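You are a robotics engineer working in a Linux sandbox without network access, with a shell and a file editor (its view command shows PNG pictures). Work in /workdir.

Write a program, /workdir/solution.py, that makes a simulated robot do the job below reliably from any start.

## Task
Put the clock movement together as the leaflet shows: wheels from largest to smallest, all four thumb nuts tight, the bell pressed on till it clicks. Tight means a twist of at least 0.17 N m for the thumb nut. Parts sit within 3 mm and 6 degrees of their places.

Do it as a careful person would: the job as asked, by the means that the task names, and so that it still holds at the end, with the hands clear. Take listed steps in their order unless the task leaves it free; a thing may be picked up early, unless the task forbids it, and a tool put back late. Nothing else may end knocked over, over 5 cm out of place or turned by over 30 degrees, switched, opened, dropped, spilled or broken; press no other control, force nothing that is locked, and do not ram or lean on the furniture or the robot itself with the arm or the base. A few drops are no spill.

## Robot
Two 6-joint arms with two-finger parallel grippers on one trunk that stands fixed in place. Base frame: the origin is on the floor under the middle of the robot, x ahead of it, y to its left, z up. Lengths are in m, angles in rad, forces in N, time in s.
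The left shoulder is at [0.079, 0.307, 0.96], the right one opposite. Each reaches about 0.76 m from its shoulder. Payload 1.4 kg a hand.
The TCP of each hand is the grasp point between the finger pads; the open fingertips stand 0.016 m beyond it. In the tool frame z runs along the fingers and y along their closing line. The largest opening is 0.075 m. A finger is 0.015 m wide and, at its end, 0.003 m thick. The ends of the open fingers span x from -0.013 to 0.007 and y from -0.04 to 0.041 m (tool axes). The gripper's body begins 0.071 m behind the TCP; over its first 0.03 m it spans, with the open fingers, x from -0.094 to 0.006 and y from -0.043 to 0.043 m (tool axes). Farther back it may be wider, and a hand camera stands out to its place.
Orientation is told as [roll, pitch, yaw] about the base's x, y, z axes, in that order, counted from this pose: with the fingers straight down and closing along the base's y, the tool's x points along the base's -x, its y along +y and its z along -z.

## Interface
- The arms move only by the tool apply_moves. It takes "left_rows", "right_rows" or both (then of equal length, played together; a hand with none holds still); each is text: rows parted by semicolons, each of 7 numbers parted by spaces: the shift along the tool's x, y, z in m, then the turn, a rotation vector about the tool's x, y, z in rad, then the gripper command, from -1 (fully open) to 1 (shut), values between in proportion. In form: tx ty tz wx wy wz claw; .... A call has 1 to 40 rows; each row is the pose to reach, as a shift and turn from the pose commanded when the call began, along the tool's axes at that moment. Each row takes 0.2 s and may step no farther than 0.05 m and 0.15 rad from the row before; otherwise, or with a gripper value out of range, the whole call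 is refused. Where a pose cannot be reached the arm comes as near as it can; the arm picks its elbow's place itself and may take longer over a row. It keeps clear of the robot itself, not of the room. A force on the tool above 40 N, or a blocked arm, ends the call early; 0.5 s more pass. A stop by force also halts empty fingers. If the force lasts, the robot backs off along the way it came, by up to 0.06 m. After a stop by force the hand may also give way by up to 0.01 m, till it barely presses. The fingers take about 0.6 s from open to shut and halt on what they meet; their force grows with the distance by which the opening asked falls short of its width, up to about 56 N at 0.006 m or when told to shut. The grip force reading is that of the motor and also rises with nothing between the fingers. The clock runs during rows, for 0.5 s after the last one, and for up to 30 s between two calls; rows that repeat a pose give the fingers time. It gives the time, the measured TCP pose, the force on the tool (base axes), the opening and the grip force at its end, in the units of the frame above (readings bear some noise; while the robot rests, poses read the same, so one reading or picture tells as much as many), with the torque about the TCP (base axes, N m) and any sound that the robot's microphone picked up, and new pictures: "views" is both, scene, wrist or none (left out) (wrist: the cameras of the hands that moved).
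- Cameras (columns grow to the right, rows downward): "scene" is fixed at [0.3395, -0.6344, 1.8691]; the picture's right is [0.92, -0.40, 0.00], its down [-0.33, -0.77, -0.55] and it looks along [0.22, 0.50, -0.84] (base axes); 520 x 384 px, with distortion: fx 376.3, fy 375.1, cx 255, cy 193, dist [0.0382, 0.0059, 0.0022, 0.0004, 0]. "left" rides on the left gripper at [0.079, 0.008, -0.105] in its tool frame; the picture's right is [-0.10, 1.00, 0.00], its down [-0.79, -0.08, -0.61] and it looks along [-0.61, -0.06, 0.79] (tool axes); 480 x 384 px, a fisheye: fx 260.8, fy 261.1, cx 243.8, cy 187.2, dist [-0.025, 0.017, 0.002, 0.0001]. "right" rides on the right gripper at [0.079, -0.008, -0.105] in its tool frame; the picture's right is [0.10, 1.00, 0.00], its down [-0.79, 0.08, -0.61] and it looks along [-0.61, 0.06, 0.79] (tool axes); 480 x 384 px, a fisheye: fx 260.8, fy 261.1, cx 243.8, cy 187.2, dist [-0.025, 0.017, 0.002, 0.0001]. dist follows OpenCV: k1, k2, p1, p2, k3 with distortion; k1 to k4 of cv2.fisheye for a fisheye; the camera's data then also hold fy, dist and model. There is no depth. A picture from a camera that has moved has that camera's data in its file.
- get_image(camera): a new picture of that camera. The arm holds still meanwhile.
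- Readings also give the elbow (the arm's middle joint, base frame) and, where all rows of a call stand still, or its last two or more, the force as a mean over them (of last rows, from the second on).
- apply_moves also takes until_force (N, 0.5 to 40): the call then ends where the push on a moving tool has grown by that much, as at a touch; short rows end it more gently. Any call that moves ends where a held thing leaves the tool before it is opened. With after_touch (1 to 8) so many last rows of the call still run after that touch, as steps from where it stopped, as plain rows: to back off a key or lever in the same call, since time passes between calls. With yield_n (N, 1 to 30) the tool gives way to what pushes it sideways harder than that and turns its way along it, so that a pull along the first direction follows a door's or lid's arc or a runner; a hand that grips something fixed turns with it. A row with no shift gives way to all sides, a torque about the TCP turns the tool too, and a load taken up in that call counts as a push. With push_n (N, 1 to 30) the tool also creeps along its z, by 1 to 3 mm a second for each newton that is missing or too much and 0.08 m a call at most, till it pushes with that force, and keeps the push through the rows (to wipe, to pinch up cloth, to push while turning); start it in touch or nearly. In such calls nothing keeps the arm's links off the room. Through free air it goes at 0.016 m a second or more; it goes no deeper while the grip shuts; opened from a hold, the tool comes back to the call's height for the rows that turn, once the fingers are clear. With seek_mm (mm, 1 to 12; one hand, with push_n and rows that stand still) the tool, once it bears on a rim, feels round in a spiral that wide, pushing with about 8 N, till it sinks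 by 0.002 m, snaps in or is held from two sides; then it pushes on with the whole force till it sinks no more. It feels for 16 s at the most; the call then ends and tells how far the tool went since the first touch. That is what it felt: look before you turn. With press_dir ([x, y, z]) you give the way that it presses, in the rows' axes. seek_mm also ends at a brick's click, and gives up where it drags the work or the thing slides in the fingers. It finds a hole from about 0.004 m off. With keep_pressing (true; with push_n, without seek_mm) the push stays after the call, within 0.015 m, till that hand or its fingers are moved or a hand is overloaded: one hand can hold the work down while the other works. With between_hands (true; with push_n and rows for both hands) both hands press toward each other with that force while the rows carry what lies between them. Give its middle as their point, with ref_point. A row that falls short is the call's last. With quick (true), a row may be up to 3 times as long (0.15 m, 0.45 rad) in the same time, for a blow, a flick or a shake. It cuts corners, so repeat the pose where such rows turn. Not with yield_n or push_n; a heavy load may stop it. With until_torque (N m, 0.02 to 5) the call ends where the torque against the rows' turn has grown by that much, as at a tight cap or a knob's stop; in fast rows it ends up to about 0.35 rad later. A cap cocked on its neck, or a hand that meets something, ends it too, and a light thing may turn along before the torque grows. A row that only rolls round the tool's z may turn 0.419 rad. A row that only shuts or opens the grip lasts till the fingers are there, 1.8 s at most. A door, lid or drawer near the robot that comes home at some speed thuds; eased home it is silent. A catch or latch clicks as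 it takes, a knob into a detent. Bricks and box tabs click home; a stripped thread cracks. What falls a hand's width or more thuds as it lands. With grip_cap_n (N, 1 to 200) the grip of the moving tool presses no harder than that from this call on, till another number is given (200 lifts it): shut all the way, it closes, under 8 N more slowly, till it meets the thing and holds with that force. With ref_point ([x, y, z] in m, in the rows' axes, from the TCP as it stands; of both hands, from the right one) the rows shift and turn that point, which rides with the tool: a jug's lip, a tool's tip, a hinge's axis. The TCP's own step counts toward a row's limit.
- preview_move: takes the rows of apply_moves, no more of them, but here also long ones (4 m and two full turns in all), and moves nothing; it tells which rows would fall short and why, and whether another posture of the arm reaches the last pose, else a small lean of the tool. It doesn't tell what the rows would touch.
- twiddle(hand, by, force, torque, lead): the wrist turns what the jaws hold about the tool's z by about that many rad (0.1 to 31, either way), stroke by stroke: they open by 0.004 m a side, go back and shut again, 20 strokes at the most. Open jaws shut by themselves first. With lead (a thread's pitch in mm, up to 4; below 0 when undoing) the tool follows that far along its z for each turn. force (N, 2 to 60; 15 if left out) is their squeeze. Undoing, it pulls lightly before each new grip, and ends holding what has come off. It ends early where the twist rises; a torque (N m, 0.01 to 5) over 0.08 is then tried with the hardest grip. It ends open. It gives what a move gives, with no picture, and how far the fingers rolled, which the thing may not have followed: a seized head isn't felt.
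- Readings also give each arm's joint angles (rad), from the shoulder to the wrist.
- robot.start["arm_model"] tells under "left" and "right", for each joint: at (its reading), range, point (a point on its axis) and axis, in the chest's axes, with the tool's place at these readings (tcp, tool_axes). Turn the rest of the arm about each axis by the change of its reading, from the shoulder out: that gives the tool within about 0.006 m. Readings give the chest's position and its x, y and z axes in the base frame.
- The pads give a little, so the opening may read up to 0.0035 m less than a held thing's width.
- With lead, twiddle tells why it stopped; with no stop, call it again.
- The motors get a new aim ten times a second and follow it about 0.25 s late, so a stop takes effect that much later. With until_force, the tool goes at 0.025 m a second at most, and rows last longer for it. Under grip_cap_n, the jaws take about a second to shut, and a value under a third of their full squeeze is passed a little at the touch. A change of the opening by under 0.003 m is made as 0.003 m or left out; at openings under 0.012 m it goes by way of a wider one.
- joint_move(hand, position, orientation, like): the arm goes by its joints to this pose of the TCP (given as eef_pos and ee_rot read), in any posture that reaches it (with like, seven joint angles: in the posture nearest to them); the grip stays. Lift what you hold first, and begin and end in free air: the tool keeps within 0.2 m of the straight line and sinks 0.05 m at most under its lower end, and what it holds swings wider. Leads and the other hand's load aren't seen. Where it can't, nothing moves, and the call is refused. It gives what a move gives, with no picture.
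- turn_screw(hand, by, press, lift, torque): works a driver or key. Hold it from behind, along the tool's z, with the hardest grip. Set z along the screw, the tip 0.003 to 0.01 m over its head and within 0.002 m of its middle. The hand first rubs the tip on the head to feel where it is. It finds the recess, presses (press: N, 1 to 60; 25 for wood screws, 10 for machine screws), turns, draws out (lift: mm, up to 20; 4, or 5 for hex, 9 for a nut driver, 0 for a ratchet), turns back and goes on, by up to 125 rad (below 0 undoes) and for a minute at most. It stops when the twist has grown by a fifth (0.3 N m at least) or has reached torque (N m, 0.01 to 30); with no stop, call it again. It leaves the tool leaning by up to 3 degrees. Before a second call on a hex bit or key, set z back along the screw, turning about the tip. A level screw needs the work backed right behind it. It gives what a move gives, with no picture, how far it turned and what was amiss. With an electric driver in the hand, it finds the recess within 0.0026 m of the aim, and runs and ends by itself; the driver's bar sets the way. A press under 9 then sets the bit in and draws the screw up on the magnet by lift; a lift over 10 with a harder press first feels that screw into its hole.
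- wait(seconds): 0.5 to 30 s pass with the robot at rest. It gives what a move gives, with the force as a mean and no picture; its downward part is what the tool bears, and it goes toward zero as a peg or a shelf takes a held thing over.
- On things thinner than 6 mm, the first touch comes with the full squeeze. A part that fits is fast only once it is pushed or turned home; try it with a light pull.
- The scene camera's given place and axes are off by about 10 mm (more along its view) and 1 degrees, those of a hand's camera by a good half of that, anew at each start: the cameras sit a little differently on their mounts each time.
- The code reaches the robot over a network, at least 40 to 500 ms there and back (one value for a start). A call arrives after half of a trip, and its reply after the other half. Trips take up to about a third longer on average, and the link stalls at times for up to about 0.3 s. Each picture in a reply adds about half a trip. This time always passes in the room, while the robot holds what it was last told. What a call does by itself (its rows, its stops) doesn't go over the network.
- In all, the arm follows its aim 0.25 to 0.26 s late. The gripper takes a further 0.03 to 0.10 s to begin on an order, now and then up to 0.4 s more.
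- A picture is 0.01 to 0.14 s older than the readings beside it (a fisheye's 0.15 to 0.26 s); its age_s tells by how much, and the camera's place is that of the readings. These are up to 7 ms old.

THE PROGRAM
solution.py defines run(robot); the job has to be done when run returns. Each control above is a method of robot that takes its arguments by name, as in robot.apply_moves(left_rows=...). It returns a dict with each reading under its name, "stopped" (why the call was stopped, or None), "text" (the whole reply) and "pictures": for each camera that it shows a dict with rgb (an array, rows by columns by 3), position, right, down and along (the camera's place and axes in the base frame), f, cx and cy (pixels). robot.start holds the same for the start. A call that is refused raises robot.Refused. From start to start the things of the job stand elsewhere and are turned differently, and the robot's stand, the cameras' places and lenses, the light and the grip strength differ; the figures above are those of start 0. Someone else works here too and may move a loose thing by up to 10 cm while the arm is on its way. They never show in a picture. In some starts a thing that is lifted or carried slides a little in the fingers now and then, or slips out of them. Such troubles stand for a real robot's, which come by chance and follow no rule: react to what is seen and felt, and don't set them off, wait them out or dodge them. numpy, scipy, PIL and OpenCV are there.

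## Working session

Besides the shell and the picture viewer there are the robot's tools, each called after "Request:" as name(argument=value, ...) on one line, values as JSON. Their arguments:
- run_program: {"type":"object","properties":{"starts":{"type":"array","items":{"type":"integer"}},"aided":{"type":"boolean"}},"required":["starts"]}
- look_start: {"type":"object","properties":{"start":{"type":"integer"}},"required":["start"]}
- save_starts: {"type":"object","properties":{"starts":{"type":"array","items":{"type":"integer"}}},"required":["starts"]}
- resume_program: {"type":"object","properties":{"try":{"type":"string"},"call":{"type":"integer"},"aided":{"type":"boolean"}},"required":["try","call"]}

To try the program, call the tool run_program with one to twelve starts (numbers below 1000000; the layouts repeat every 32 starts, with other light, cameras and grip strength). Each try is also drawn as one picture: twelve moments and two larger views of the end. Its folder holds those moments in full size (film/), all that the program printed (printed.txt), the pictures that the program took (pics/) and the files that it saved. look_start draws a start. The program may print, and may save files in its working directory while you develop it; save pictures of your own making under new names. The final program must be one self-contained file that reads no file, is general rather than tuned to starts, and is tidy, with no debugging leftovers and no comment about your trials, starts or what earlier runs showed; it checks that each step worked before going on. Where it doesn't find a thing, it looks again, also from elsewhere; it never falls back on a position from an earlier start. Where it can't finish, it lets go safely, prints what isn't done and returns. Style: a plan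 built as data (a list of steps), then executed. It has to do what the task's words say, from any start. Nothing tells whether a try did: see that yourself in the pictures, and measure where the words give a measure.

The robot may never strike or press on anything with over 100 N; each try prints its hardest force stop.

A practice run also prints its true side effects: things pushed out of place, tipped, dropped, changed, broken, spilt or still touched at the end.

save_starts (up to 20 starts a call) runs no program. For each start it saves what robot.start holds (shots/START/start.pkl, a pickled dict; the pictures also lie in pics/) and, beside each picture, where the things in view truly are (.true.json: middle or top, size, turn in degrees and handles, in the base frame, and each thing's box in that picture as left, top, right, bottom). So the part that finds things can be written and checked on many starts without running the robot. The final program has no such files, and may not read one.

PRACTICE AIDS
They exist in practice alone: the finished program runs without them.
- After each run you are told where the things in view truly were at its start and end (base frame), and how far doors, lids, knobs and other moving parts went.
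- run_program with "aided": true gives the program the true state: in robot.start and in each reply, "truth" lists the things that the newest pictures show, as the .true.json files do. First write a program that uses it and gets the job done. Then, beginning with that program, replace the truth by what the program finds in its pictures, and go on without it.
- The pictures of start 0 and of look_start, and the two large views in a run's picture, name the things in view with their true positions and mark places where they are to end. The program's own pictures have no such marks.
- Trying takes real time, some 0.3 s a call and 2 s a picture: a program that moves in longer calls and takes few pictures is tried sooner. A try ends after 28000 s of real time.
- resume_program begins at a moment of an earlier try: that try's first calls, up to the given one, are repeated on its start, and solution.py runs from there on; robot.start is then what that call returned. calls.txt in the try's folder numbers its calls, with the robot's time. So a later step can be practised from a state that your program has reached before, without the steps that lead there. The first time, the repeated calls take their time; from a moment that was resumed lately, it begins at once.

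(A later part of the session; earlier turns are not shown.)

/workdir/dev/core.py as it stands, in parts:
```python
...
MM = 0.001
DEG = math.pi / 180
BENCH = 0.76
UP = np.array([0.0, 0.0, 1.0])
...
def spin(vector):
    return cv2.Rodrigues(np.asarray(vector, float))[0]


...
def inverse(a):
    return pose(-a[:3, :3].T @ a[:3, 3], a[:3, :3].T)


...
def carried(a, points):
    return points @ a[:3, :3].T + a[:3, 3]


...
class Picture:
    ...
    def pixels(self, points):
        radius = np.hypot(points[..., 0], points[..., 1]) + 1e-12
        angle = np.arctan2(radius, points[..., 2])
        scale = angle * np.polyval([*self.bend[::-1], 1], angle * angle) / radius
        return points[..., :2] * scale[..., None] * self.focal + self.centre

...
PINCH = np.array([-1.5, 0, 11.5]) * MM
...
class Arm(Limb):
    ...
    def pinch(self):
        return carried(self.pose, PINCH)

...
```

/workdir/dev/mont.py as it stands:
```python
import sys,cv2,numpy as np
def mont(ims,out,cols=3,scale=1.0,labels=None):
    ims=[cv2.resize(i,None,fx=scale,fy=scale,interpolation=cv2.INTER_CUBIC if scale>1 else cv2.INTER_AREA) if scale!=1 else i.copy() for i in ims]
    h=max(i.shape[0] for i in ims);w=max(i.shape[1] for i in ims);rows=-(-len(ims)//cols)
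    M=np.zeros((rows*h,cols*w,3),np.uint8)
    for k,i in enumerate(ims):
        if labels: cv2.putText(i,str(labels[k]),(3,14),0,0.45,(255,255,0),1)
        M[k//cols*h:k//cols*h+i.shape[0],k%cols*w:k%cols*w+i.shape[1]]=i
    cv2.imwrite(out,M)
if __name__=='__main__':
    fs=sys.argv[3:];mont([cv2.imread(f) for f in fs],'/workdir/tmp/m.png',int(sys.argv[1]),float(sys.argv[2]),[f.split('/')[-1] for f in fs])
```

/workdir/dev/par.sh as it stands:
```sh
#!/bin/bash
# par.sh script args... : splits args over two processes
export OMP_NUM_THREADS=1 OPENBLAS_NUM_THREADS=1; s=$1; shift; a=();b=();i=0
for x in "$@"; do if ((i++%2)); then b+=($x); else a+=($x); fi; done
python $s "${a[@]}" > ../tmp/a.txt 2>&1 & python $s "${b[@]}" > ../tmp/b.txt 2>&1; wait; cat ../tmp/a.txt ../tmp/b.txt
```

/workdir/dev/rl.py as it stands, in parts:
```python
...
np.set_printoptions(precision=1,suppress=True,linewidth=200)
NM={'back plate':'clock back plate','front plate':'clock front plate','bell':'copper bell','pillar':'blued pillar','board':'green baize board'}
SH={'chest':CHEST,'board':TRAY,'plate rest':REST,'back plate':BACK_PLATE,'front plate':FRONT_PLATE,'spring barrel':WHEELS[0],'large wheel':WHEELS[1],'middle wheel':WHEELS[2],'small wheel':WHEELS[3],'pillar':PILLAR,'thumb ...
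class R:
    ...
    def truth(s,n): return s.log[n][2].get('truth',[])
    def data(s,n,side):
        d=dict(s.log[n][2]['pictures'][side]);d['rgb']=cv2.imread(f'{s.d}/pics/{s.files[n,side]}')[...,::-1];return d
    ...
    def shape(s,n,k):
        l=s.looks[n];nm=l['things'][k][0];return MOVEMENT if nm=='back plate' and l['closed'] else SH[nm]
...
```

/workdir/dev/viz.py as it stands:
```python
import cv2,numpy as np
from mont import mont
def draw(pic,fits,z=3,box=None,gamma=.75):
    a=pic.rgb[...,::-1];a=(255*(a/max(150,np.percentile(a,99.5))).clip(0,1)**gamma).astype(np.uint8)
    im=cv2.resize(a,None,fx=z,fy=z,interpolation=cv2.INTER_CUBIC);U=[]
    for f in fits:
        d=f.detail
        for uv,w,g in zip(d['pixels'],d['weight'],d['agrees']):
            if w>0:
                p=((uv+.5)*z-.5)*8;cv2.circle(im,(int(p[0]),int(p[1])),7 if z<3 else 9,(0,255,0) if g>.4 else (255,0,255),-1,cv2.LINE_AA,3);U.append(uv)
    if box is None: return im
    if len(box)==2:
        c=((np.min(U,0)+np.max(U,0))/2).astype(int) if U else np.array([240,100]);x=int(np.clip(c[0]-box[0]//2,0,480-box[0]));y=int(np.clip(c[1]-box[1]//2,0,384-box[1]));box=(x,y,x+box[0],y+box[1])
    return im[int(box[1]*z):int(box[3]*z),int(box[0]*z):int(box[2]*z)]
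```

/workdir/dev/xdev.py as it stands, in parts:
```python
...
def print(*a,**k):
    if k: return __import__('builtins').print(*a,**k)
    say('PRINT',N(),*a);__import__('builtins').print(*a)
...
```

```bash
cd /workdir/runs; for d in 020_start96 020_start116 020_start114 020_start125; do echo == $d; grep -n -B7 -A3 "left the tool; the commanded pose is now the measured one None\|left the tool; the commanded pose is now the measured one [a-z]" $d/log.txt | grep -v PRINT | cut -c1-210; done
```

```text
== 020_start96
10-    look 24 l bpl:67 fpp:64 bb:77- prr:34- mw:73 sww:72 pp:65 tnn:77 sb:80 pp:71 play [-0.   1.2  1. ] 
11-    look 25 l bb:83 bpl:79 sb:76 mw:63 sww:68 lww:80 pp:81 pp:61 play [0.1 0.1 0.3] 
12-    look 26 l bb:87 sb:72 lww:81 mw:66 sww:51 pp:62 pp:74 pp:57 tnn:51 play [0.2 0.3 0. ] 
13-    look 27 l bb:88 sb:52 lww:75 mw:59 sww:53 pp:60 pp:57 pp:65 tnn:51 play [0.2 0.8 0.1] 
14-    look 28 l bb:88 sb:50 lww:73 mw:58 sww:49 pp:61 pp:48 pp:51 tnn:59 pp:64 play [-0.2 -0.4  0.2] 
15-   centre 28 [ 0.7 -0.5  1. ]
16-    look 29 l bb:86 lww:73 mw:57 sww:53 sb:58 pp:51 pp:64 pp:53 tnn:56 pp:63 play [ 0.2  0.2 -0. ] true [-278.   27.    8.] tilt 0 yaw -83.0 est [-277.    29.5    7.6]
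17:  !! 30 apply_moves stopped in row 5 (left hand): the held thing left the tool; the commanded pose is now the measured one None
19-  LOOKFOR 34 spring barrel
20-  stock 37 cc[ 726 -182] bb[507 132] prr[ 479 -310] bpl[ 471 -108] fpp[ 465 -314] sb[537 162] tnn[ 522 -442] tnn[ 579 -151] tnn[ 657 -172] tnn[ 627 -504] bb[ 650 -420]
== 020_start116
211-  PICK 253 pillar left t11 take-15 give-44 c1.6 [469.7 193.2 767.8]
212-    look 254 l bb:96 bpl:63 pp:81 sww:73 mw:72 lww:64 sb:55 pp:80 pp:57 play [-1.1 -0.6 -0. ] 
213-    look 255 l bb:95 bpl:58 pp:83 mw:68 sww:73 sb:50 pp:83 lww:71 pp:54 pp:21- play [-0.1  0.3 -0.4] 
214-    look 256 l bb:94 bpl:60 pp:72 mw:61 sww:71 sb:37- pp:68 lww:60 pp:55 pp:37- play [ 0.2  0.4 -0.4] 
215-    look 257 l bb:94 bpl:59 pp:73 mw:54 sb:31- pp:75 sww:70 lww:45- pp:48 pp:36- play [ 0.3  0.  -0.3] 
216-   centre 257 [ 0.2 -0.4  0.6]
217-    look 258 l bb:95 bpl:60 mw:56 sb:32- pp:78 sww:69 lww:50 pp:46- pp:61 pp:30- play [ 0.2 -0.  -0.2] true [ -16. -184.    8.] tilt 1 yaw -98.0 est [ -15.8 -184.4    9.3]
218:  !! 259 apply_moves stopped in row 5 (left hand): the held thing left the tool; the commanded pose is now the measured one None
220-  LOOKFOR 263 pillar
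221-  stock 266 cc[724 -97] bb[511 214] prr[ 511 -199] bpl[465   8] fpp[ 489 -214] pp? tnn[ 528 -337] tnn[ 453 -422] tnn[ 621 -421] tnn[ 648 -213] bb[ 670 -154]
== 020_start114
743-    look 1061 r bb:79 play [-1.5  0.1 -1.5] 
744-    look 1062 r bb:80 play [-1.2  0.4 -1.6] 
745-    look 1063 r bb:77 play [-0.8 -0.1 -0.9] 
746-   centre 1063 [-0.2  0.1 -1.5]
747-    look 1064 r bb:80 play [-0.  0.  0.] true [200. 404.   0.] tilt 0 yaw -93.0 est [201.4 399.   -1.9]
748-    look 1066 r bb:84 play [ 0. -0.  0.] true [209. 396.  27.] tilt 3 yaw -93.0 est [208.9 388.8  26.5]
749-  picked 1066 open 13.7 pinch [-2.3 -0.1 10.3] true [209. 396.  27.] tilt 3 yaw -93.0 est [208.9 388.8  26.5]
750:  !! 1067 apply_moves stopped in row 4 (right hand): the held thing left the tool; the commanded pose is now the measured one None
752-  LOOKFOR 1071 bell
753-  stock 1074 cc[640 -25] bb[427 301] prr[ 381 -152] bpl[389  73] bb?
== 020_start125
344-    look 477 r prr:79 tnn:76 bb:78 tnn:85 play [ 0.4 -0.1 -0.6] 
345-    look 478 r tnn:72 bb:82 tnn:84 play [ 0.4 -0.  -0.3] 
346-   centre 478 [-0.2 -1.3  0.2]
347-    look 479 r bb:78 tnn:85 tnn:82 play [ 0.1  0.  -0.3] true [456.  21.   0.] tilt 1 yaw -34.0 est [454.4  17.8   1.1]
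348-    look 481 r prr:80 bb:81 tnn:88 tnn:79 play [-1.   0.8  0.5] true [457.  12.  27.] tilt 3 yaw -34.0 est [455.7  11.   29.7]
349-  picked 481 open 23.4 pinch [-1.8 -0.  11.8] true [457.  12.  27.] tilt 3 yaw -34.0 est [455.7  11.   29.7]
350-  SETDOWN 481 [412.6 -52.6 760. ]
351:  !! 483 apply_moves stopped in row 8 (right hand): the held thing left the tool; the commanded pose is now the measured one None
353-  LOOKFOR 487 thumb nut
354-  stock 490 cc[678 -70] bb[427 175] prr[ 423 -131] bpl[568 151] tnn[ 382 -353] tnn[ 387 -254] tnn[ 430 -327] tnn[461 -34] bb[ 529 -134]
--
378-    look 522 l prr:58 tnn:33- tnn:27- tnn:51 tnn:42- bb:15- play [0.4 0.1 0. ] 
379-    look 524 l prr:60 tnn:35- tnn:24- tnn:44 tnn:40- bb:14- play [ 0.5 -0.1  0. ] 
380-    look 525 l prr:59 tnn:35- tnn:25- tnn:47 tnn:42- bb:21- play [ 0.4 -0.1 -0. ] 
381-   centre 526 [-1.9  0.7  0.2]
382-    look 527 l prr:58 tnn:29- tnn:49 tnn:44 tnn:50 play [ 0.1 -0.1 -0.2] true [211. -45.   0.] tilt 179 yaw 116.0 est [220.9 -43.2   2. ]
383-    look 529 l prr:51 tnn:44 tnn:24- tnn:19- tnn:53 play [-0.8 -0.  -0.1] true [206. -55.  16.] tilt 177 yaw 116.0 est [215.7 -53.   20.3]
384-  picked 529 open 22.2 pinch [-3.3 -0.3 12.7] true [206. -55.  16.] tilt 177 yaw 116.0 est [215.7 -53.   20.3]
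385:  !! 530 apply_moves stopped in row 7 (left hand): the held thing left the tool; the commanded pose is now the measured one thud
387-  LOOKFOR 534 thumb nut
388-  stock 537 cc[678 -71] bb[427 175] prr[ 430 -162] bpl[568 152] tnn[ 383 -353] tnn[ 387 -254] tnn[ 431 -327] tnn[433  31] bb[ 529 -133]
```

```bash
cd /workdir/dev; python - <<'E'
from rl import *
for run,ns,nm,side in (('020_start96',range(29,36),'spring barrel','left'),('020_start116',range(258,265),'blued pillar','left'),('020_start114',range(1064,1073),'copper bell','right'),('020_start125',list(range(479,489))+list(range(527,537)),'thumb nut',None)):
    r=R(run);print(run)
    for n in ns:
        c,k,o=r.log[n];sd=side or [s for s in ('left','right') if s+'_rows' in k or k.get('hand')==s][0]
        T=[t for t in o.get('truth',[]) if t['name']==nm] if o.get('pictures') else []
        p=np.array(o[sd+'_eef_pos'])
        T=sorted(T,key=lambda t:np.linalg.norm(p[:2]-t['centre'][:2]))[:1]
        print(' ',n,c[:5],len(k.get(sd+'_rows','').split(';')),'t%.1f'%o['time'],p*1000,'op %.1f g %.0f'%(o[sd+'_opening']*1000,o[sd+'_grasp_force']),o[sd+'_contact_force'],o.get('heard') or '',[(t['centre'],t.get('tilt'),t.get('foot_top_z')) for t in T])
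E
```

```text
020_start96
  29 apply 5 t115.6 [538.9 164.6 805.9] op 12.6 g 56 [-0.3, -0.5, -0.2]  [([0.542, 0.166, 0.788], 0, [0.768, 0.808])]
  30 apply 5 t117.8 [536.5 165.6 831.7] op 0.0 g 42 [-1.6, 1.1, -0.7]  []
  31 apply 1 t118.6 [536.4 165.6 831.3] op 0.0 g 42 [0.3, 0.7, -0.3]  []
  32 apply 3 t120.0 [536.4 165.6 831.2] op 20.0 g 0 [-0.1, -1.0, 0.3]  []
  33 apply 10 t122.6 [534.2 166.4 919.5] op 20.0 g 0 [0.8, 0.0, -1.2]  []
  34 joint 1 t123.5 [534.6 166.4 918.7] op 20.0 g 0 [1.7, -0.6, 1.1]  []
  35 apply 7 t125.5 [483.3 181.3 932.5] op 75.0 g 0 [-1.0, -0.2, -0.6]  [([0.54, 0.166, 0.788], 0, [0.768, 0.808])]
020_start116
  258 apply 5 t597.6 [469.4 205.7 808.8] op 14.4 g 57 [0.2, -0.2, 0.1]  [([0.471, 0.205, 0.789], 1, [0.768, 0.81])]
  259 apply 5 t599.5 [466.4 206.5 836. ] op 0.0 g 43 [0.1, -0.8, -1.6]  []
  260 apply 1 t600.3 [466.3 206.6 835.2] op 0.0 g 43 [0.4, -0.1, 0.8]  []
  261 apply 3 t601.6 [466.3 206.6 835.2] op 19.8 g 0 [0.6, -0.9, 0.2]  []
  262 apply 10 t604.2 [465.7 206.8 919.5] op 19.8 g 0 [1.3, -0.3, -0.1]  []
  263 joint 1 t605.0 [465.6 206.5 918.8] op 19.8 g 0 [1.7, -0.1, 1.2]  []
  264 apply 6 t606.7 [420.6 223.3 923.1] op 74.9 g 0 [3.2, -0.9, -1.5]  [([0.471, 0.206, 0.789], 0, [0.768, 0.81])]
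020_start114
  1064 apply 5 t3023.4 [ 478.1 -362.7  791.6] op 13.7 g 52 [0.0, -0.8, 0.5]  [([0.482, -0.364, 0.774], 0, [0.76, 0.788])]
  1065 apply 5 t3025.5 [ 472.9 -361.1  817.1] op 13.7 g 52 [0.4, -1.3, -2.3]  []
  1066 apply 1 t3026.5 [ 467.4 -359.8  821.6] op 13.7 g 52 [0.7, -0.7, -2.1]  [([0.47, -0.363, 0.803], 3, [0.787, 0.818])]
  1067 apply 22 t3028.4 [ 473.8 -338.1  928.6] op 0.0 g 40 [1.1, -0.3, -0.6]  [([0.425, -0.34, 0.773], 127, [0.741, 0.805])]
  1068 apply 1 t3029.6 [ 473.6 -338.6  928.4] op 0.0 g 40 [0.9, -0.3, 0.9]  []
  1069 apply 3 t3031.2 [ 473.7 -339.   928.6] op 20.0 g 0 [-0.5, 0.0, -0.1]  []
  1070 apply 1 t3032.2 [ 472.  -339.3  928.7] op 20.0 g 0 [-2.3, -0.8, -1.4]  []
  1071 joint 1 t3033.3 [ 471.9 -339.2  928.6] op 20.0 g 0 [-1.2, 0.4, -0.2]  []
  1072 apply 6 t3035.3 [ 425.8 -334.5  931.1] op 74.7 g 0 [2.5, 0.1, 0.5]  [([0.427, -0.34, 0.772], 125, [0.742, 0.803])]
020_start125
  479 apply 5 t1130.7 [ 500.2 -302.4  782.8] op 23.4 g 51 [-1.7, 0.1, -0.3]  [([0.503, -0.303, 0.767], 1, [0.76, 0.775])]
  480 apply 5 t1132.6 [ 495.8 -302.8  807.9] op 23.4 g 51 [1.4, 0.7, -1.4]  []
  481 apply 1 t1133.5 [ 492.  -303.5  811. ] op 23.4 g 51 [-0.3, -0.5, -1.4]  [([0.494, -0.303, 0.795], 3, [0.787, 0.803])]
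  482 apply 13 t1137.0 [423.8 -51.7 925.6] op 23.4 g 51 [1.1, 1.0, -0.7]  []
  483 apply 16 t1139.5 [428.1 -47.7 812.3] op 0.0 g 30 [-0.4, 0.2, 0.2]  [([0.47, -0.038, 0.767], 180, [0.76, 0.774])]
  484 apply 1 t1140.5 [428.1 -47.8 812.3] op 0.0 g 29 [0.1, 0.0, 0.0]  []
  485 apply 3 t1142.0 [428.3 -47.9 812.3] op 20.1 g 0 [-0.1, -0.4, -0.7]  []
  486 apply 12 t1145.1 [426.3 -49.2 920.1] op 20.1 g 0 [-1.2, -1.2, -0.8]  []
  487 joint 1 t1146.0 [426.6 -49.7 919.8] op 20.1 g 0 [1.9, 0.0, 1.5]  []
  488 apply 6 t1147.8 [392.1 -83.2 925.5] op 74.7 g 0 [2.5, 1.6, -0.6]  [([0.47, -0.038, 0.767], 180, [0.76, 0.774])]
  527 apply 5 t1244.9 [480.9 -59.  788.5] op 22.2 g 51 [-1.0, 1.5, 0.5]  [([0.489, -0.05, 0.767], 179, [0.76, 0.774])]
  528 apply 5 t1246.8 [476.7 -55.8 806. ] op 22.2 g 51 [0.5, 0.9, -0.9]  []
  529 apply 1 t1247.7 [473.  -52.5 806. ] op 22.2 g 50 [1.8, -1.0, -1.3]  [([0.48, -0.043, 0.784], 177, [0.776, 0.792])]
  530 apply 16 t1250.0 [542.4  21.5 927.9] op 0.0 g 29 [1.1, -0.7, -0.2] thud []
  531 apply 1 t1251.0 [542.2  21.3 927.4] op 0.0 g 30 [-0.5, 0.2, 0.0]  []
  532 apply 3 t1252.5 [542.3  21.6 927.4] op 20.1 g 0 [-0.6, 0.5, -0.6]  []
  533 apply 1 t1253.3 [542.2  22.7 935.6] op 20.1 g 0 [-3.7, 2.5, -1.1]  []
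  534 joint 1 t1254.2 [542.2  22.4 935.9] op 20.1 g 0 [0.3, 0.8, 0.3]  []
  535 apply 7 t1256.3 [487.4  65.9 936.6] op 75.0 g 0 [-3.9, 1.0, -2.0]  []
  536 apply 9 t1258.9 [479.1  86.7 925.6] op 75.0 g 0 [2.6, -1.1, 0.1]  []
```

View /workdir/runs/020_start114/film.png

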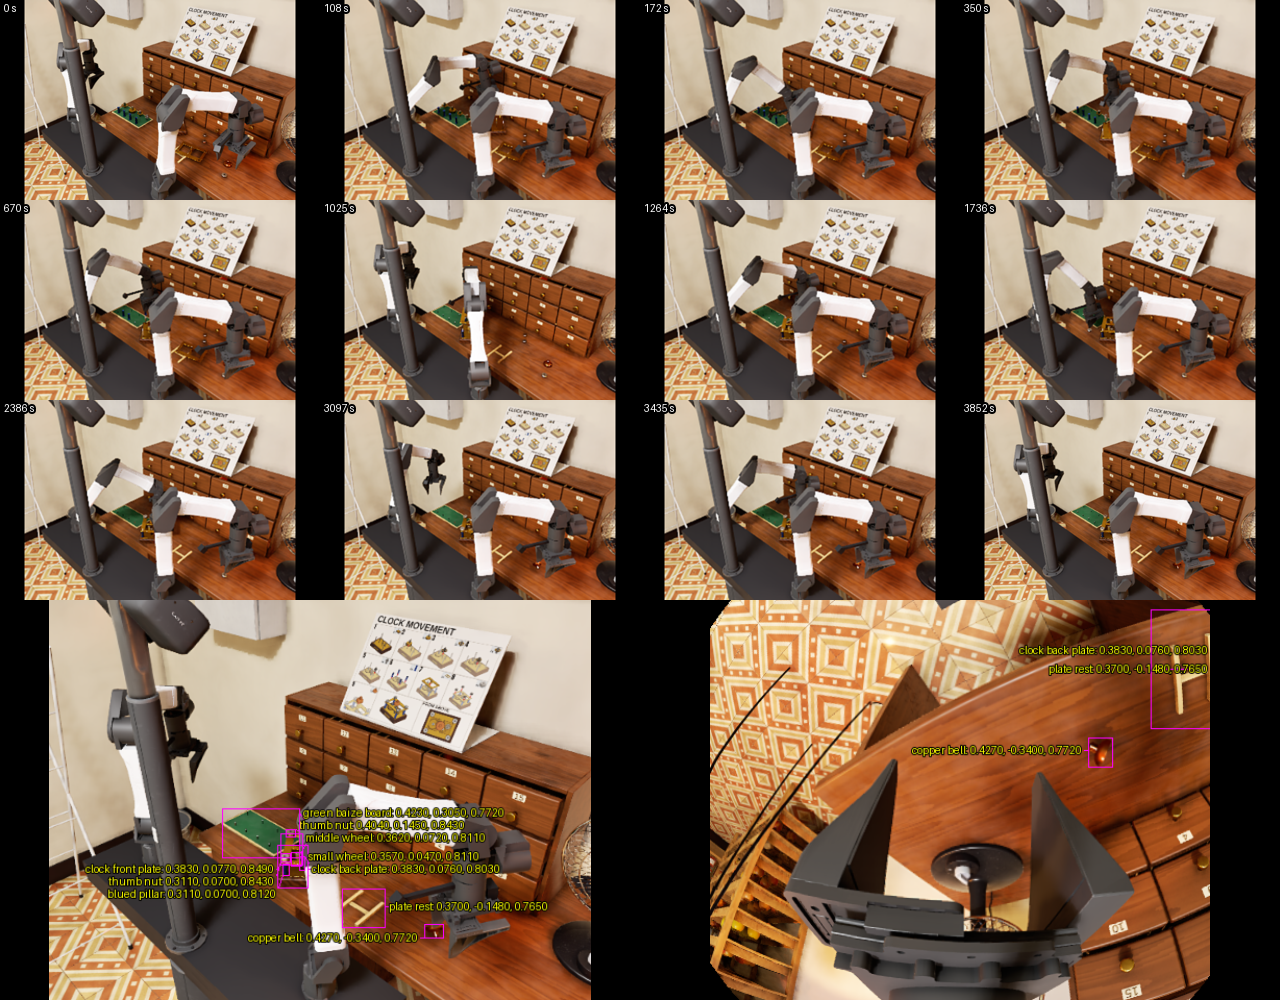

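```bash
cd /workdir/dev; python - <<'E'
from rl import *
r=R('020_start125');print([t for t in r.truth(481) if t['name']=='thumb nut'][0])
import os
tot=0
for run in sorted(d for d in os.listdir('../runs') if d[:3] in('019','020')):
    r=R(run);eps=[];prev=None
    for n in sorted(r.looks):
        l=r.looks[n]
        if l['held'] is None: prev=None;continue
        if prev!=l['held']: eps.append([])
        prev=l['held'];eps[-1].append(n)
    s=''
    for e in eps:
        loc=[inverse(r.looks[n]['tool'])@r.looks[n]['things'][r.looks[n]['held']][1] for n in e]
        sc=[r.looks[n]['things'][r.looks[n]['held']][3][0] for n in e]
        nm=r.looks[e[0]]['things'][r.looks[e[0]]['held']][0]
        d=np.array([np.linalg.norm(b[:3,3]-a[:3,3])/MM for a,b in zip(loc,loc[1:])]+[0])
        k=d.argmax()
        s+=' %s%d:%.0f@%d'%(nm[0],e[0],d[k],k) if d[k]>2.5 or min(sc)<.4 else ' .'
        if min(sc)<.4: s+='(sc%.0f@%d)'%(100*min(sc),np.argmin(sc))
    print(run[4:],len(eps),s)
E
```

```text
{'name': 'thumb nut', 'centre': [0.394, -0.258, 0.767], 'size': [0.025, 0.025, 0.014], 'yaw': -16.0, 'tilt': 0, 'foot_top_z': [0.76, 0.774]}
start65 15  . l53:3@6 . . . . . . . . . . . . .
start84 16  . . . . . . . . . . . . . . . .
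start87 3  . l62:0@0(sc39@4) .
start101 15  . . . m246:3@3 . . . . . . . . f562:3@11 . .
start104 16  . . . . . . . . . . . . . . . .
start105 15  . . . . . . p305:3@8 p358:6@1(sc39@1) . . . . t600:3@6 . .
start106 9  s178:0@0(sc39@6) . . . p305:7@0 . . . .
start114 16  s70:1@0(sc36@14) l122:3@7 . . . . . p374:3@8 . t511:4@1 . . . . t948:3@6 .
start116 7  s99:0@0(sc39@8) . . . . . .
start119 16  . . . . . . . . f367:4@91 . . . . . b1568:3@2 .
start123 6  s48:1@0(sc35@4) . . . . .
start124 9  s87:3@8 . . . . . . p353:3@5 .
start125 13  s131:4@1 l159:3@8 . . . . . . . . . t573:2@9(sc38@10) t629:4@23
start96 20  . s57:3@2 . . . . . . . . . . t387:5@1 . . . . . . .
start99 16  s60:1@0(sc40@8) . . . . . . . p346:4@6 . . . . . . b1072:3@6(sc39@8)
```

```bash
cd /workdir/dev; cat > s30.py <<'E'
"""true in-hand position of held things over each carry: jumps = slides"""
from rl import *
import os,sys
H={'thumb nut':.007,'pillar':.021,'bell':.014,'front plate':.0165}
for run in sys.argv[1:]:
    r=R(run);eps=[];prev=None
    for n in sorted(r.looks):
        l=r.looks[n]
        if l['held'] is None: prev=None;continue
        if prev!=l['held']: eps.append([])
        prev=l['held'];eps[-1].append(n)
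    s=''
    for e in eps:
        px=[];nm=r.looks[e[0]]['things'][r.looks[e[0]]['held']][0];prevP=None;D=[]
        for n in e:
            l=r.looks[n];th=l['things'][l['held']];P=Picture(r.data(n,l['side']))
            sh=r.shape(n,l['held']);at=inverse(l['camera'])@th[1]
            if prevP is not None:
                # mask of the thing's top as it stood in the first picture; best shift by correlation
                a,b=prevP.colours,P.colours;x0,y0,x1,y1=box
                t=a[y0:y1,x0:x1];w=b[max(0,y0-25):y1+25,max(0,x0-25):x1+25]
                m=cv2.matchTemplate(w,t,cv2.TM_SQDIFF,mask=np.repeat(mask[y0:y1,x0:x1,None],3,2).astype(np.float32));j=np.unravel_index(m.argmin(),m.shape)
                D.append((j[1]-min(25,x0),j[0]-min(25,y0)))
            top=sh.points[sh.points[:,2]>sh.points[:,2].max()-.004] if nm!='bell' else sh.points
            if nm=='front plate': top=np.array([[x,y,z] for x in(-.006,.006) for y in(-.006,.006) for z in(.02,.034)])
            p=P.pixels(carried(at,top));mask=np.zeros((384,480),np.uint8);cv2.fillConvexPoly(mask,cv2.convexHull(p.round().astype(np.int32)),1);mask=cv2.dilate(mask,np.ones((3,3)))
            ys,xs=np.nonzero(mask);box=xs.min(),ys.min(),xs.max()+1,ys.max()+1;prevP=P
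        big=[(e[k+1],d) for k,d in enumerate(D) if np.hypot(*d)>3.5]
        s+=' '+nm[0]+(''.join('[%d:%d,%d]'%(n,*d) for n,d in big[:4]))
    print(run[4:],s,flush=True)
E
./par.sh s30.py $(cd ../runs; ls -d 019* 020*)
```

```text
start65  s l m[88:-7,25] s p[165:0,-15] p p[222:-1,-13] p f t[281:-1,25] t t t t[801:-25,25] b
start87  s[33:-22,13] l[65:-4,-18] m[95:4,25]
start104  s[62:-22,25] l[86:-20,25] m[151:-10,-1] s[190:-12,19] p[210:4,-15][223:15,0] p p p f t[368:16,25] t t[525:2,15][527:19,-25] t t[669:20,20] t[795:23,14] b
start106  s[181:18,-6][182:3,11] l[209:-2,20] m[233:-15,15] s[266:-24,8] p[307:0,-13][349:-1,22] p[362:-5,-12] p[389:7,-10][406:-14,1] p[417:-4,3][433:3,-13] f[445:2,-25]
start116  s[102:-11,13][103:1,9] l[134:-2,15] m[161:19,-20][172:23,22] s[186:-3,25] p[225:9,9] p[236:-4,-15][245:9,5] p
start123  s[51:1,-24][58:0,15][68:-21,23] s[97:0,18] l[117:-21,17] l[133:0,-11] m[166:2,-21] s[203:-1,15]
start125  s[134:0,-7] l[162:-7,-20] m s p[278:25,7][285:2,6] p[308:1,9][318:-8,-4][323:1,13] p[360:-1,-13] p f t t t[576:-1,-18] t[632:18,13]
start99  s[63:-21,25] l m[127:-7,25] s[164:-19,25] p p p p p[382:5,-16] f[398:-25,7][399:-21,-25][415:-1,12] t[431:-2,19] t t t t[957:-1,20] b
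start84  s[144:-7,16] l[170:-10,25] m[201:-19,25] s[232:2,16] p[304:1,21] p[315:0,-13][338:16,0] p[360:8,-1] p f t[448:22,25][449:-25,-25] t[508:-24,4] t[728:0,16] t[938:4,25] t[1072:-1,25] b b
start101  s[154:23,-17] l[190:-21,25] m[229:-25,22] m[249:-2,25] s[303:-21,25] s[320:1,-22] p p[383:-1,-25] p p[434:-3,-15] p[506:-21,8][527:2,-9] p[541:-18,-4][554:1,-6] f t t
start105  s[141:-25,25] l m s[236:-22,25] p[261:-4,-16][276:20,0] p p p[360:-1,-19][374:2,-16] f t[423:-16,11][425:0,-6] t[443:2,25] t[585:-25,-25] t t t[755:25,25]
start114  s l m[171:0,-25] s[219:-1,8] p[250:-1,-10] p p[366:-2,-7] p f t[515:5,-5] t t[671:5,-25] t t t b
start119  s l m[92:-19,20] s[124:-19,23] p p[214:-4,-14] p p f[370:-1,-21][675:0,-9] t t t[1110:-1,25] t t b b
start124  s[90:-17,16] l[124:-12,25] m[155:-21,25] s[208:-5,25] p[237:-2,-11] p[293:-3,-11][317:-3,-2] p[344:0,-6] p f
start96  s s[60:0,13][61:0,-5] l[81:0,17] l m[132:-2,20] m s[206:-1,25] p p[257:0,8] p[284:0,-16][306:11,2] p[318:7,-10][342:2,24] f t[391:-3,-17] t t t t[691:3,25] t[816:1,25] b b
```

```bash
cd /workdir/dev; cat > s31.py <<'E'
"""true in-hand position of held things over each carry: jumps = slides"""
from rl import *
import os,sys
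H={'thumb nut':.007,'pillar':.021,'bell':.014,'front plate':.0165}
PIN={'thumb nut':10.5,'pillar':31,'bell':25,'front plate':14,'spring barrel':25.5,'large wheel':28,'middle wheel':31,'small wheel':35}
for run in sys.argv[1:]:
    r=R(run);eps=[];prev=None;Pt=None;PT={}
    for n,(c,k,o) in enumerate(r.log):
        for t in o.get('truth',[]):
            if t['name']=='clock back plate': Pt=t
        PT[n]=Pt
    for n in sorted(r.looks):
        l=r.looks[n]
        if l['held'] is None: prev=None;continue
        if prev!=l['held']: eps.append([])
        prev=l['held'];eps[-1].append(n)
    s=''
    for e in eps:
        Q=[];nm=r.looks[e[0]]['things'][r.looks[e[0]]['held']][0]
        for n in e:
            l=r.looks[n];th=l['things'][l['held']];pl=l['things'][3]
            L=[t for t in r.truth(n) if t['name']==NM.get(nm,nm)]
            if not L or not pl[3] or pl[3][0]<.45: continue
            t=min(L,key=lambda t:np.linalg.norm(th[1][:3,3]-t['centre']));P=PT[n]
            rel=spin(-UP*P['yaw']*DEG)@(np.array(t['centre'])-[*P['centre'][:2],BENCH])
            if np.linalg.norm(rel[:2])>.09: continue
            w=carried(pl[1],rel);pinch=carried(l['tool'],PINCH)
            Q.append((n,(w[2]-pinch[2])/MM-H.get(nm,.02)/MM+PIN[nm],(w[2]-th[1][2,3])/MM-H.get(nm,.02)/MM))
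        if Q:
            Q=np.array(Q);s+=' %s %.0f/%.0f'%(nm[0],np.median(Q[:3,1]),np.median(Q[-3:,1]))+('(err%.0f@%d)'%(Q[abs(Q[:,2]).argmax(),2],Q[abs(Q[:,2]).argmax(),0]) if abs(Q[:,2]).max()>3.5 else '')
    print(run[4:],s,flush=True)
E
python s31.py $(cd ../runs; ls -d 019* 020*)
```

```text
start65  s -0/-0 l 1/0 m 0/0 s -2/-2 p 0/0 p 2/2 p -1/-2 p -0/-1 f -1/-1 t -1/-1 t -1/-0 t 3/3(err4@491) t -1/-1 t -0/-1 b 1/2
start84  s 0/0 l -0/-2 m 2/2 s 0/1 p -1/-1 p 0/-0 p 1/1 p 0/-1 f 1/1 t 1/1 t -0/-0 t -1/-1 t 1/1 t 3/4 b -1/-1
start87  s -0/0 l 1/1 m -1/-1
start101  s -1/-0 l -1/-1 m -5/-5 s 0/-0 p 1/1 p -0/-0 p 0/1 p -2/-2(err-5@434) p 1/0 p -3/-3 f -1/-1(err4@605) t 0/0 t 1/1(err4@696)
start104  s -1/-1 l -2/-1(err-5@99) m 1/1 s -2/-1 p -1/-1 p -0/-0 p -2/-3 p -2/-2 f -0/0 t 1/1 t -1/-1 t 3/3 t -1/-1 b 3/2
start105  s -2/-4(err-7@143) l -1/-1 m -2/-2 s 1/1 p 2/1 p 0/0 p -1/-1 p -14/-14 f -1/-1 t 1/2 t 1/1 t 3/3
start106  s -0/-0 l -0/-1 m -1/-1 s -1/-2 p -9/-10 p 2/2 p -1/-1 p -1/-1 f 0/-0
start114  s -1/-1(err-9@98) l 3/1(err5@126) m -0/0 s -3/-3 p -1/-0 p 1/1 p -1/-1 p -3/-3(err-4@394) f -2/-3 t 1/0 t -1/0 t 0/-0 t 3/3
start116  s -2/-2 l -2/-1 m 1/1 s -1/-1 p 2/1 p -1/-1
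start119  s -2/-2 l 1/0 m -2/-2 s -2/-2 p 0/-0 p 1/1 p -1/-1 p -2/-3(err-8@318) f -1/-5 t -1/-0 t -1/1 t -0/-1 t -0/-1 b 1/2
start123  s -1/-1 s -2/-2 l -2/-2 m -2/-2 s -2/-2
start124  s 1/0(err4@98) l 1/4 m 1/0 s 1/1 p -1/-2 p -1/-1 p -0/-0 p 0/-0(err4@365) f -1/-1
start125  s -5/-4 l -3/-3 m -1/-1 s -1/-0 p 1/1 p 0/-0 p -1/-1 p -1/-2(err-6@381) f -1/-1 t -0/-1 t -1/-1
start96  s -1/-1 l -1/0 m -1/-1 s -4/-3 p -0/-1 p 1/0 p -3/-2 p 2/1 f -1/1(err-4@355) t -1/-0 t 0/1 t -3/-3 t -0/-1 b 1/1(err4@947)
start99  s 1/2 l -1/-1 m -1/0 s 1/1 p 1/0 p 1/1 p 0/0 p 2/2 p 2/2(err4@348) f 0/1 t 1/2 t 3/2(err4@671) t -1/-1 t -1/0 b 1/0
```

```bash
cd /workdir/runs; f(){ grep -v "^    look" $1/log.txt | cut -c1-175 | sed -n "/$2/,\$p" | head -$3; echo; }; f 020_start101 "STEP 12" 32; f 020_start96 "STEP 12" 36; grep stock 020_start101/log.txt | head -1
```

```text
STEP 12 629 t1542 real2505 screw thumb nut 1 tight
  PICK 629 thumb nut right t20 take-8 give-8 c8.5 [ 529.3 -282.2  760.7]
   centre 636 [-0.1 -0.5 -0.2]
  picked 639 open 23.8 pinch [-1.7 -0.1 11.5] true [176. -93.  28.] tilt 3 yaw -99.0 est [172.7 -94.3  30.3]
   aim 652 [0.4 0.4 0. ]
   SINK 658 -1.4 F [0.2 0.3 4.8]
   aim 666 [-0.2  0.7  0. ]
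   SINK 669 -5.8 F [-1.1  0.2 -0.4]
  over 670 [-1.6 -0.4 -0.2] seat [60.  39.4 82. ] true [60. 40. 82.] tilt 0 yaw -99.0 est [58.4 39.  81.8]
  lowered 672 [-1.6 -0.4 -0. ] F [0.9 0.3 2.1] open 23.8 true [60. 40. 82.] tilt 0 yaw -99.0 est [58.4 39.  82. ]
  MOUNTED 675 [-0.6  0.3 -0.4] true [60. 40. 82.] tilt 0 yaw -99.0 est [59.4 39.7 81.6]
  RUN 675 right t23 take82 give-48 c8.1
  !! 679 apply_moves stopped in row 11 (right hand): the arm was blocked (forearm on something outside); the commanded pose is now the measured one None
PRINT 679 Trouble with "screw thumb nut 1 tight": the right arm was stopped (stopped in row 11 (right hand): the arm was blocked (forearm on something outside); the commanded 
  MOUNTED 683 [-0.   0.5 -1.8] true [60. 40. 82.] tilt 0 yaw -99.0 est [60.  39.9 80.2]
  RUN 683 right t26 take82 give-48 c8.5
  !! 685 apply_moves stopped in row 3 (right hand): the arm was blocked; the commanded pose is now the measured one None
PRINT 685 Trouble with "screw thumb nut 1 tight": the right arm was stopped (stopped in row 3 (right hand): the arm was blocked; the commanded pose is now the measured one)
  PICK 689 thumb nut right t23 take22 give22 c8.6 [ 539.5 -107.2  839.5]
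   centre 693 [ 1.3 -0.3 -0.6]
  picked 696 open 23.1 pinch [-1.3 -0.1 10.9] true [ 58.  35. 115.] tilt 1 yaw -97.0 est [ 57.9  33.6 111.3]
   aim 699 [0.4 0.3 0. ]
   SINK 704 -1.8 F [-2.9 -1.2  1.8]
   aim 721 [ 0.3 -1.   0. ]
   SINK 727 -6.5 F [-3.5 -1.   1.3]
  over 728 [-0.5 -0.7 -0.3] seat [60.  39.4 82. ] true [60. 39. 82.] tilt 0 yaw -93.0 est [59.5 38.7 81.7]
  lowered 730 [-0.5 -0.9 -0. ] F [ 1.  -0.1  1.7] open 22.4 true [60. 39. 82.] tilt 0 yaw -93.0 est [59.5 38.5 82. ]
  MOUNTED 733 [-0.3 -0.1 -0.4] true [60. 39. 82.] tilt 0 yaw -93.0 est [59.7 39.3 81.6]
  RUN 733 right t23 take82 give-48 c8.1
  !! 737 apply_moves stopped in row 11 (right hand): the arm was blocked (forearm on something outside); the commanded pose is now the measured one None
PRINT 737 Trouble with "screw thumb nut 1 tight": the right arm was stopped (stopped in row 11 (right hand): the arm was blocked (forearm on something outside); the commanded 
  MOUNTED 741 [-0.   0.5 -1. ] true [60. 39. 82.] tilt 0 yaw -93.0 est [60.  39.9 81. ]

STEP 12 372 t902 real1511 screw thumb nut 1 tight
  PICK 372 thumb nut right t35 take2 give-25 c9.1 [ 655.6 -174.1  758.5]
  !! 378 apply_moves stopped in row 10 (right hand): the arm was blocked (hand on something outside); the commanded pose is now the measured one None
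PRINT 378 Trouble with "screw thumb nut 1 tight": the right arm was stopped (stopped in row 10 (right hand): the arm was blocked (hand on something outside); the commanded pos
  PICK 382 thumb nut right t41 take32 give-25 c8.6 [ 654.2 -174.4  758.4]
   centre 386 [-1.5  0.  -1.7]
  picked 389 open 22.2 pinch [-6.  -0.6  8.5] true [ 43. 182.  18.] tilt 4 yaw 143.0 est [ 46.8 179.8  18.4]
  SETDOWN 389 [ 491.5 -503.3  760. ]
   SINK 397 -1.2 F [-2.5  1.6  3.1]
  PICK 400 thumb nut right t17 take-25 give28 c6.4 [ 498.1 -504.9  760.3]
   centre 404 [ 0.3 -1.   0.2]
  picked 407 open 22.1 pinch [-0.8  0.1 11.5] true [389.  69.  26.] tilt 3 yaw 87.0 est [388.1  65.   27.6]
   aim 425 [-3.2 -0.8  0. ]
   SINK 430 -0.5 F [-3.5 -1.8  1.2]
   aim 436 [-0.4  0.4  0. ]
   SINK 441 -5.3 F [-3.4 -1.4  0. ]
  over 442 [ 1.1 -0.3 -0. ] seat [-60.   39.4  82. ] true [-60.  41.  82.] tilt 0 yaw 142.0 est [-58.9  39.1  82. ]
  lowered 444 [ 1.8 -0.3  0. ] F [2.6 1.8 2.1] open 22.1 true [-60.  41.  82.] tilt 0 yaw 142.0 est [-58.2  39.1  82. ]
  MOUNTED 447 [ 0.7  0.3 -0.3] true [-60.  41.  82.] tilt 0 yaw 142.0 est [-59.3  39.7  81.7]
  RUN 447 right t23 take88 give-32 c8.4
   centre 450 [ 1.3  0.9 -0. ]
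   stroke 452 119 twists [] open [23.4] true [-60.  41.  82.] tilt 0 yaw 142.0 est [-59.6  39.6  80.7]
   centre 453 [ 0.5 -2.  -1.3]
   stroke 455 118 twists [7.] open [22.2] true [-60.  41.  81.] tilt 0 yaw 26.0 est [-59.6  39.6  80.4]
   centre 456 [-0.6  1.4  0.6]
   stroke 458 119 twists [8.] open [23.7] true [-60.  41.  81.] tilt 0 yaw -97.0 est [-59.7  39.8  79.9]
   centre 459 [ 0.7 -1.2 -1.7]
   stroke 461 119 twists [11.] open [23.2] true [-60.  41.  81.] tilt 0 yaw 142.0 est [-59.9  39.9  79.7]
   centre 462 [ 0.2 -0.2  0.1]
   stroke 464 119 twists [11.] open [22.2] true [-60.  41.  80.] tilt 0 yaw 27.0 est [-60.1  39.9  79.2]
   centre 467 [ 0.5 -1.2 -0.3]
   stroke 469 118 twists [10.] open [23.8] true [-60.  41.  80.] tilt 0 yaw -96.0 est [-60.3  39.8  78.8]
   centre 472 [-0.5 -2.2 -1.8]
   stroke 474 119 twists [11.] open [23.0] true [-60.  41.  80.] tilt 0 yaw 144.0 est [-60.4  39.8  78.5]
   centre 476 [ 0.  -0.1  0.3]
   stroke 478 119 twists [11.] open [22.4] true [-60.  41.  79.] tilt 0 yaw 30.0 est [-60.5  39.8  78.1]

  stock 20 cc[617 -36] bb[477 165] prr[ 338 -182] bpl[511 -93] fpp[ 338 -182] tnn[299 -70] tnn[ 368 -397] tnn[ 348 -323] tnn[ 529 -282] bb[ 435 -305]
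```

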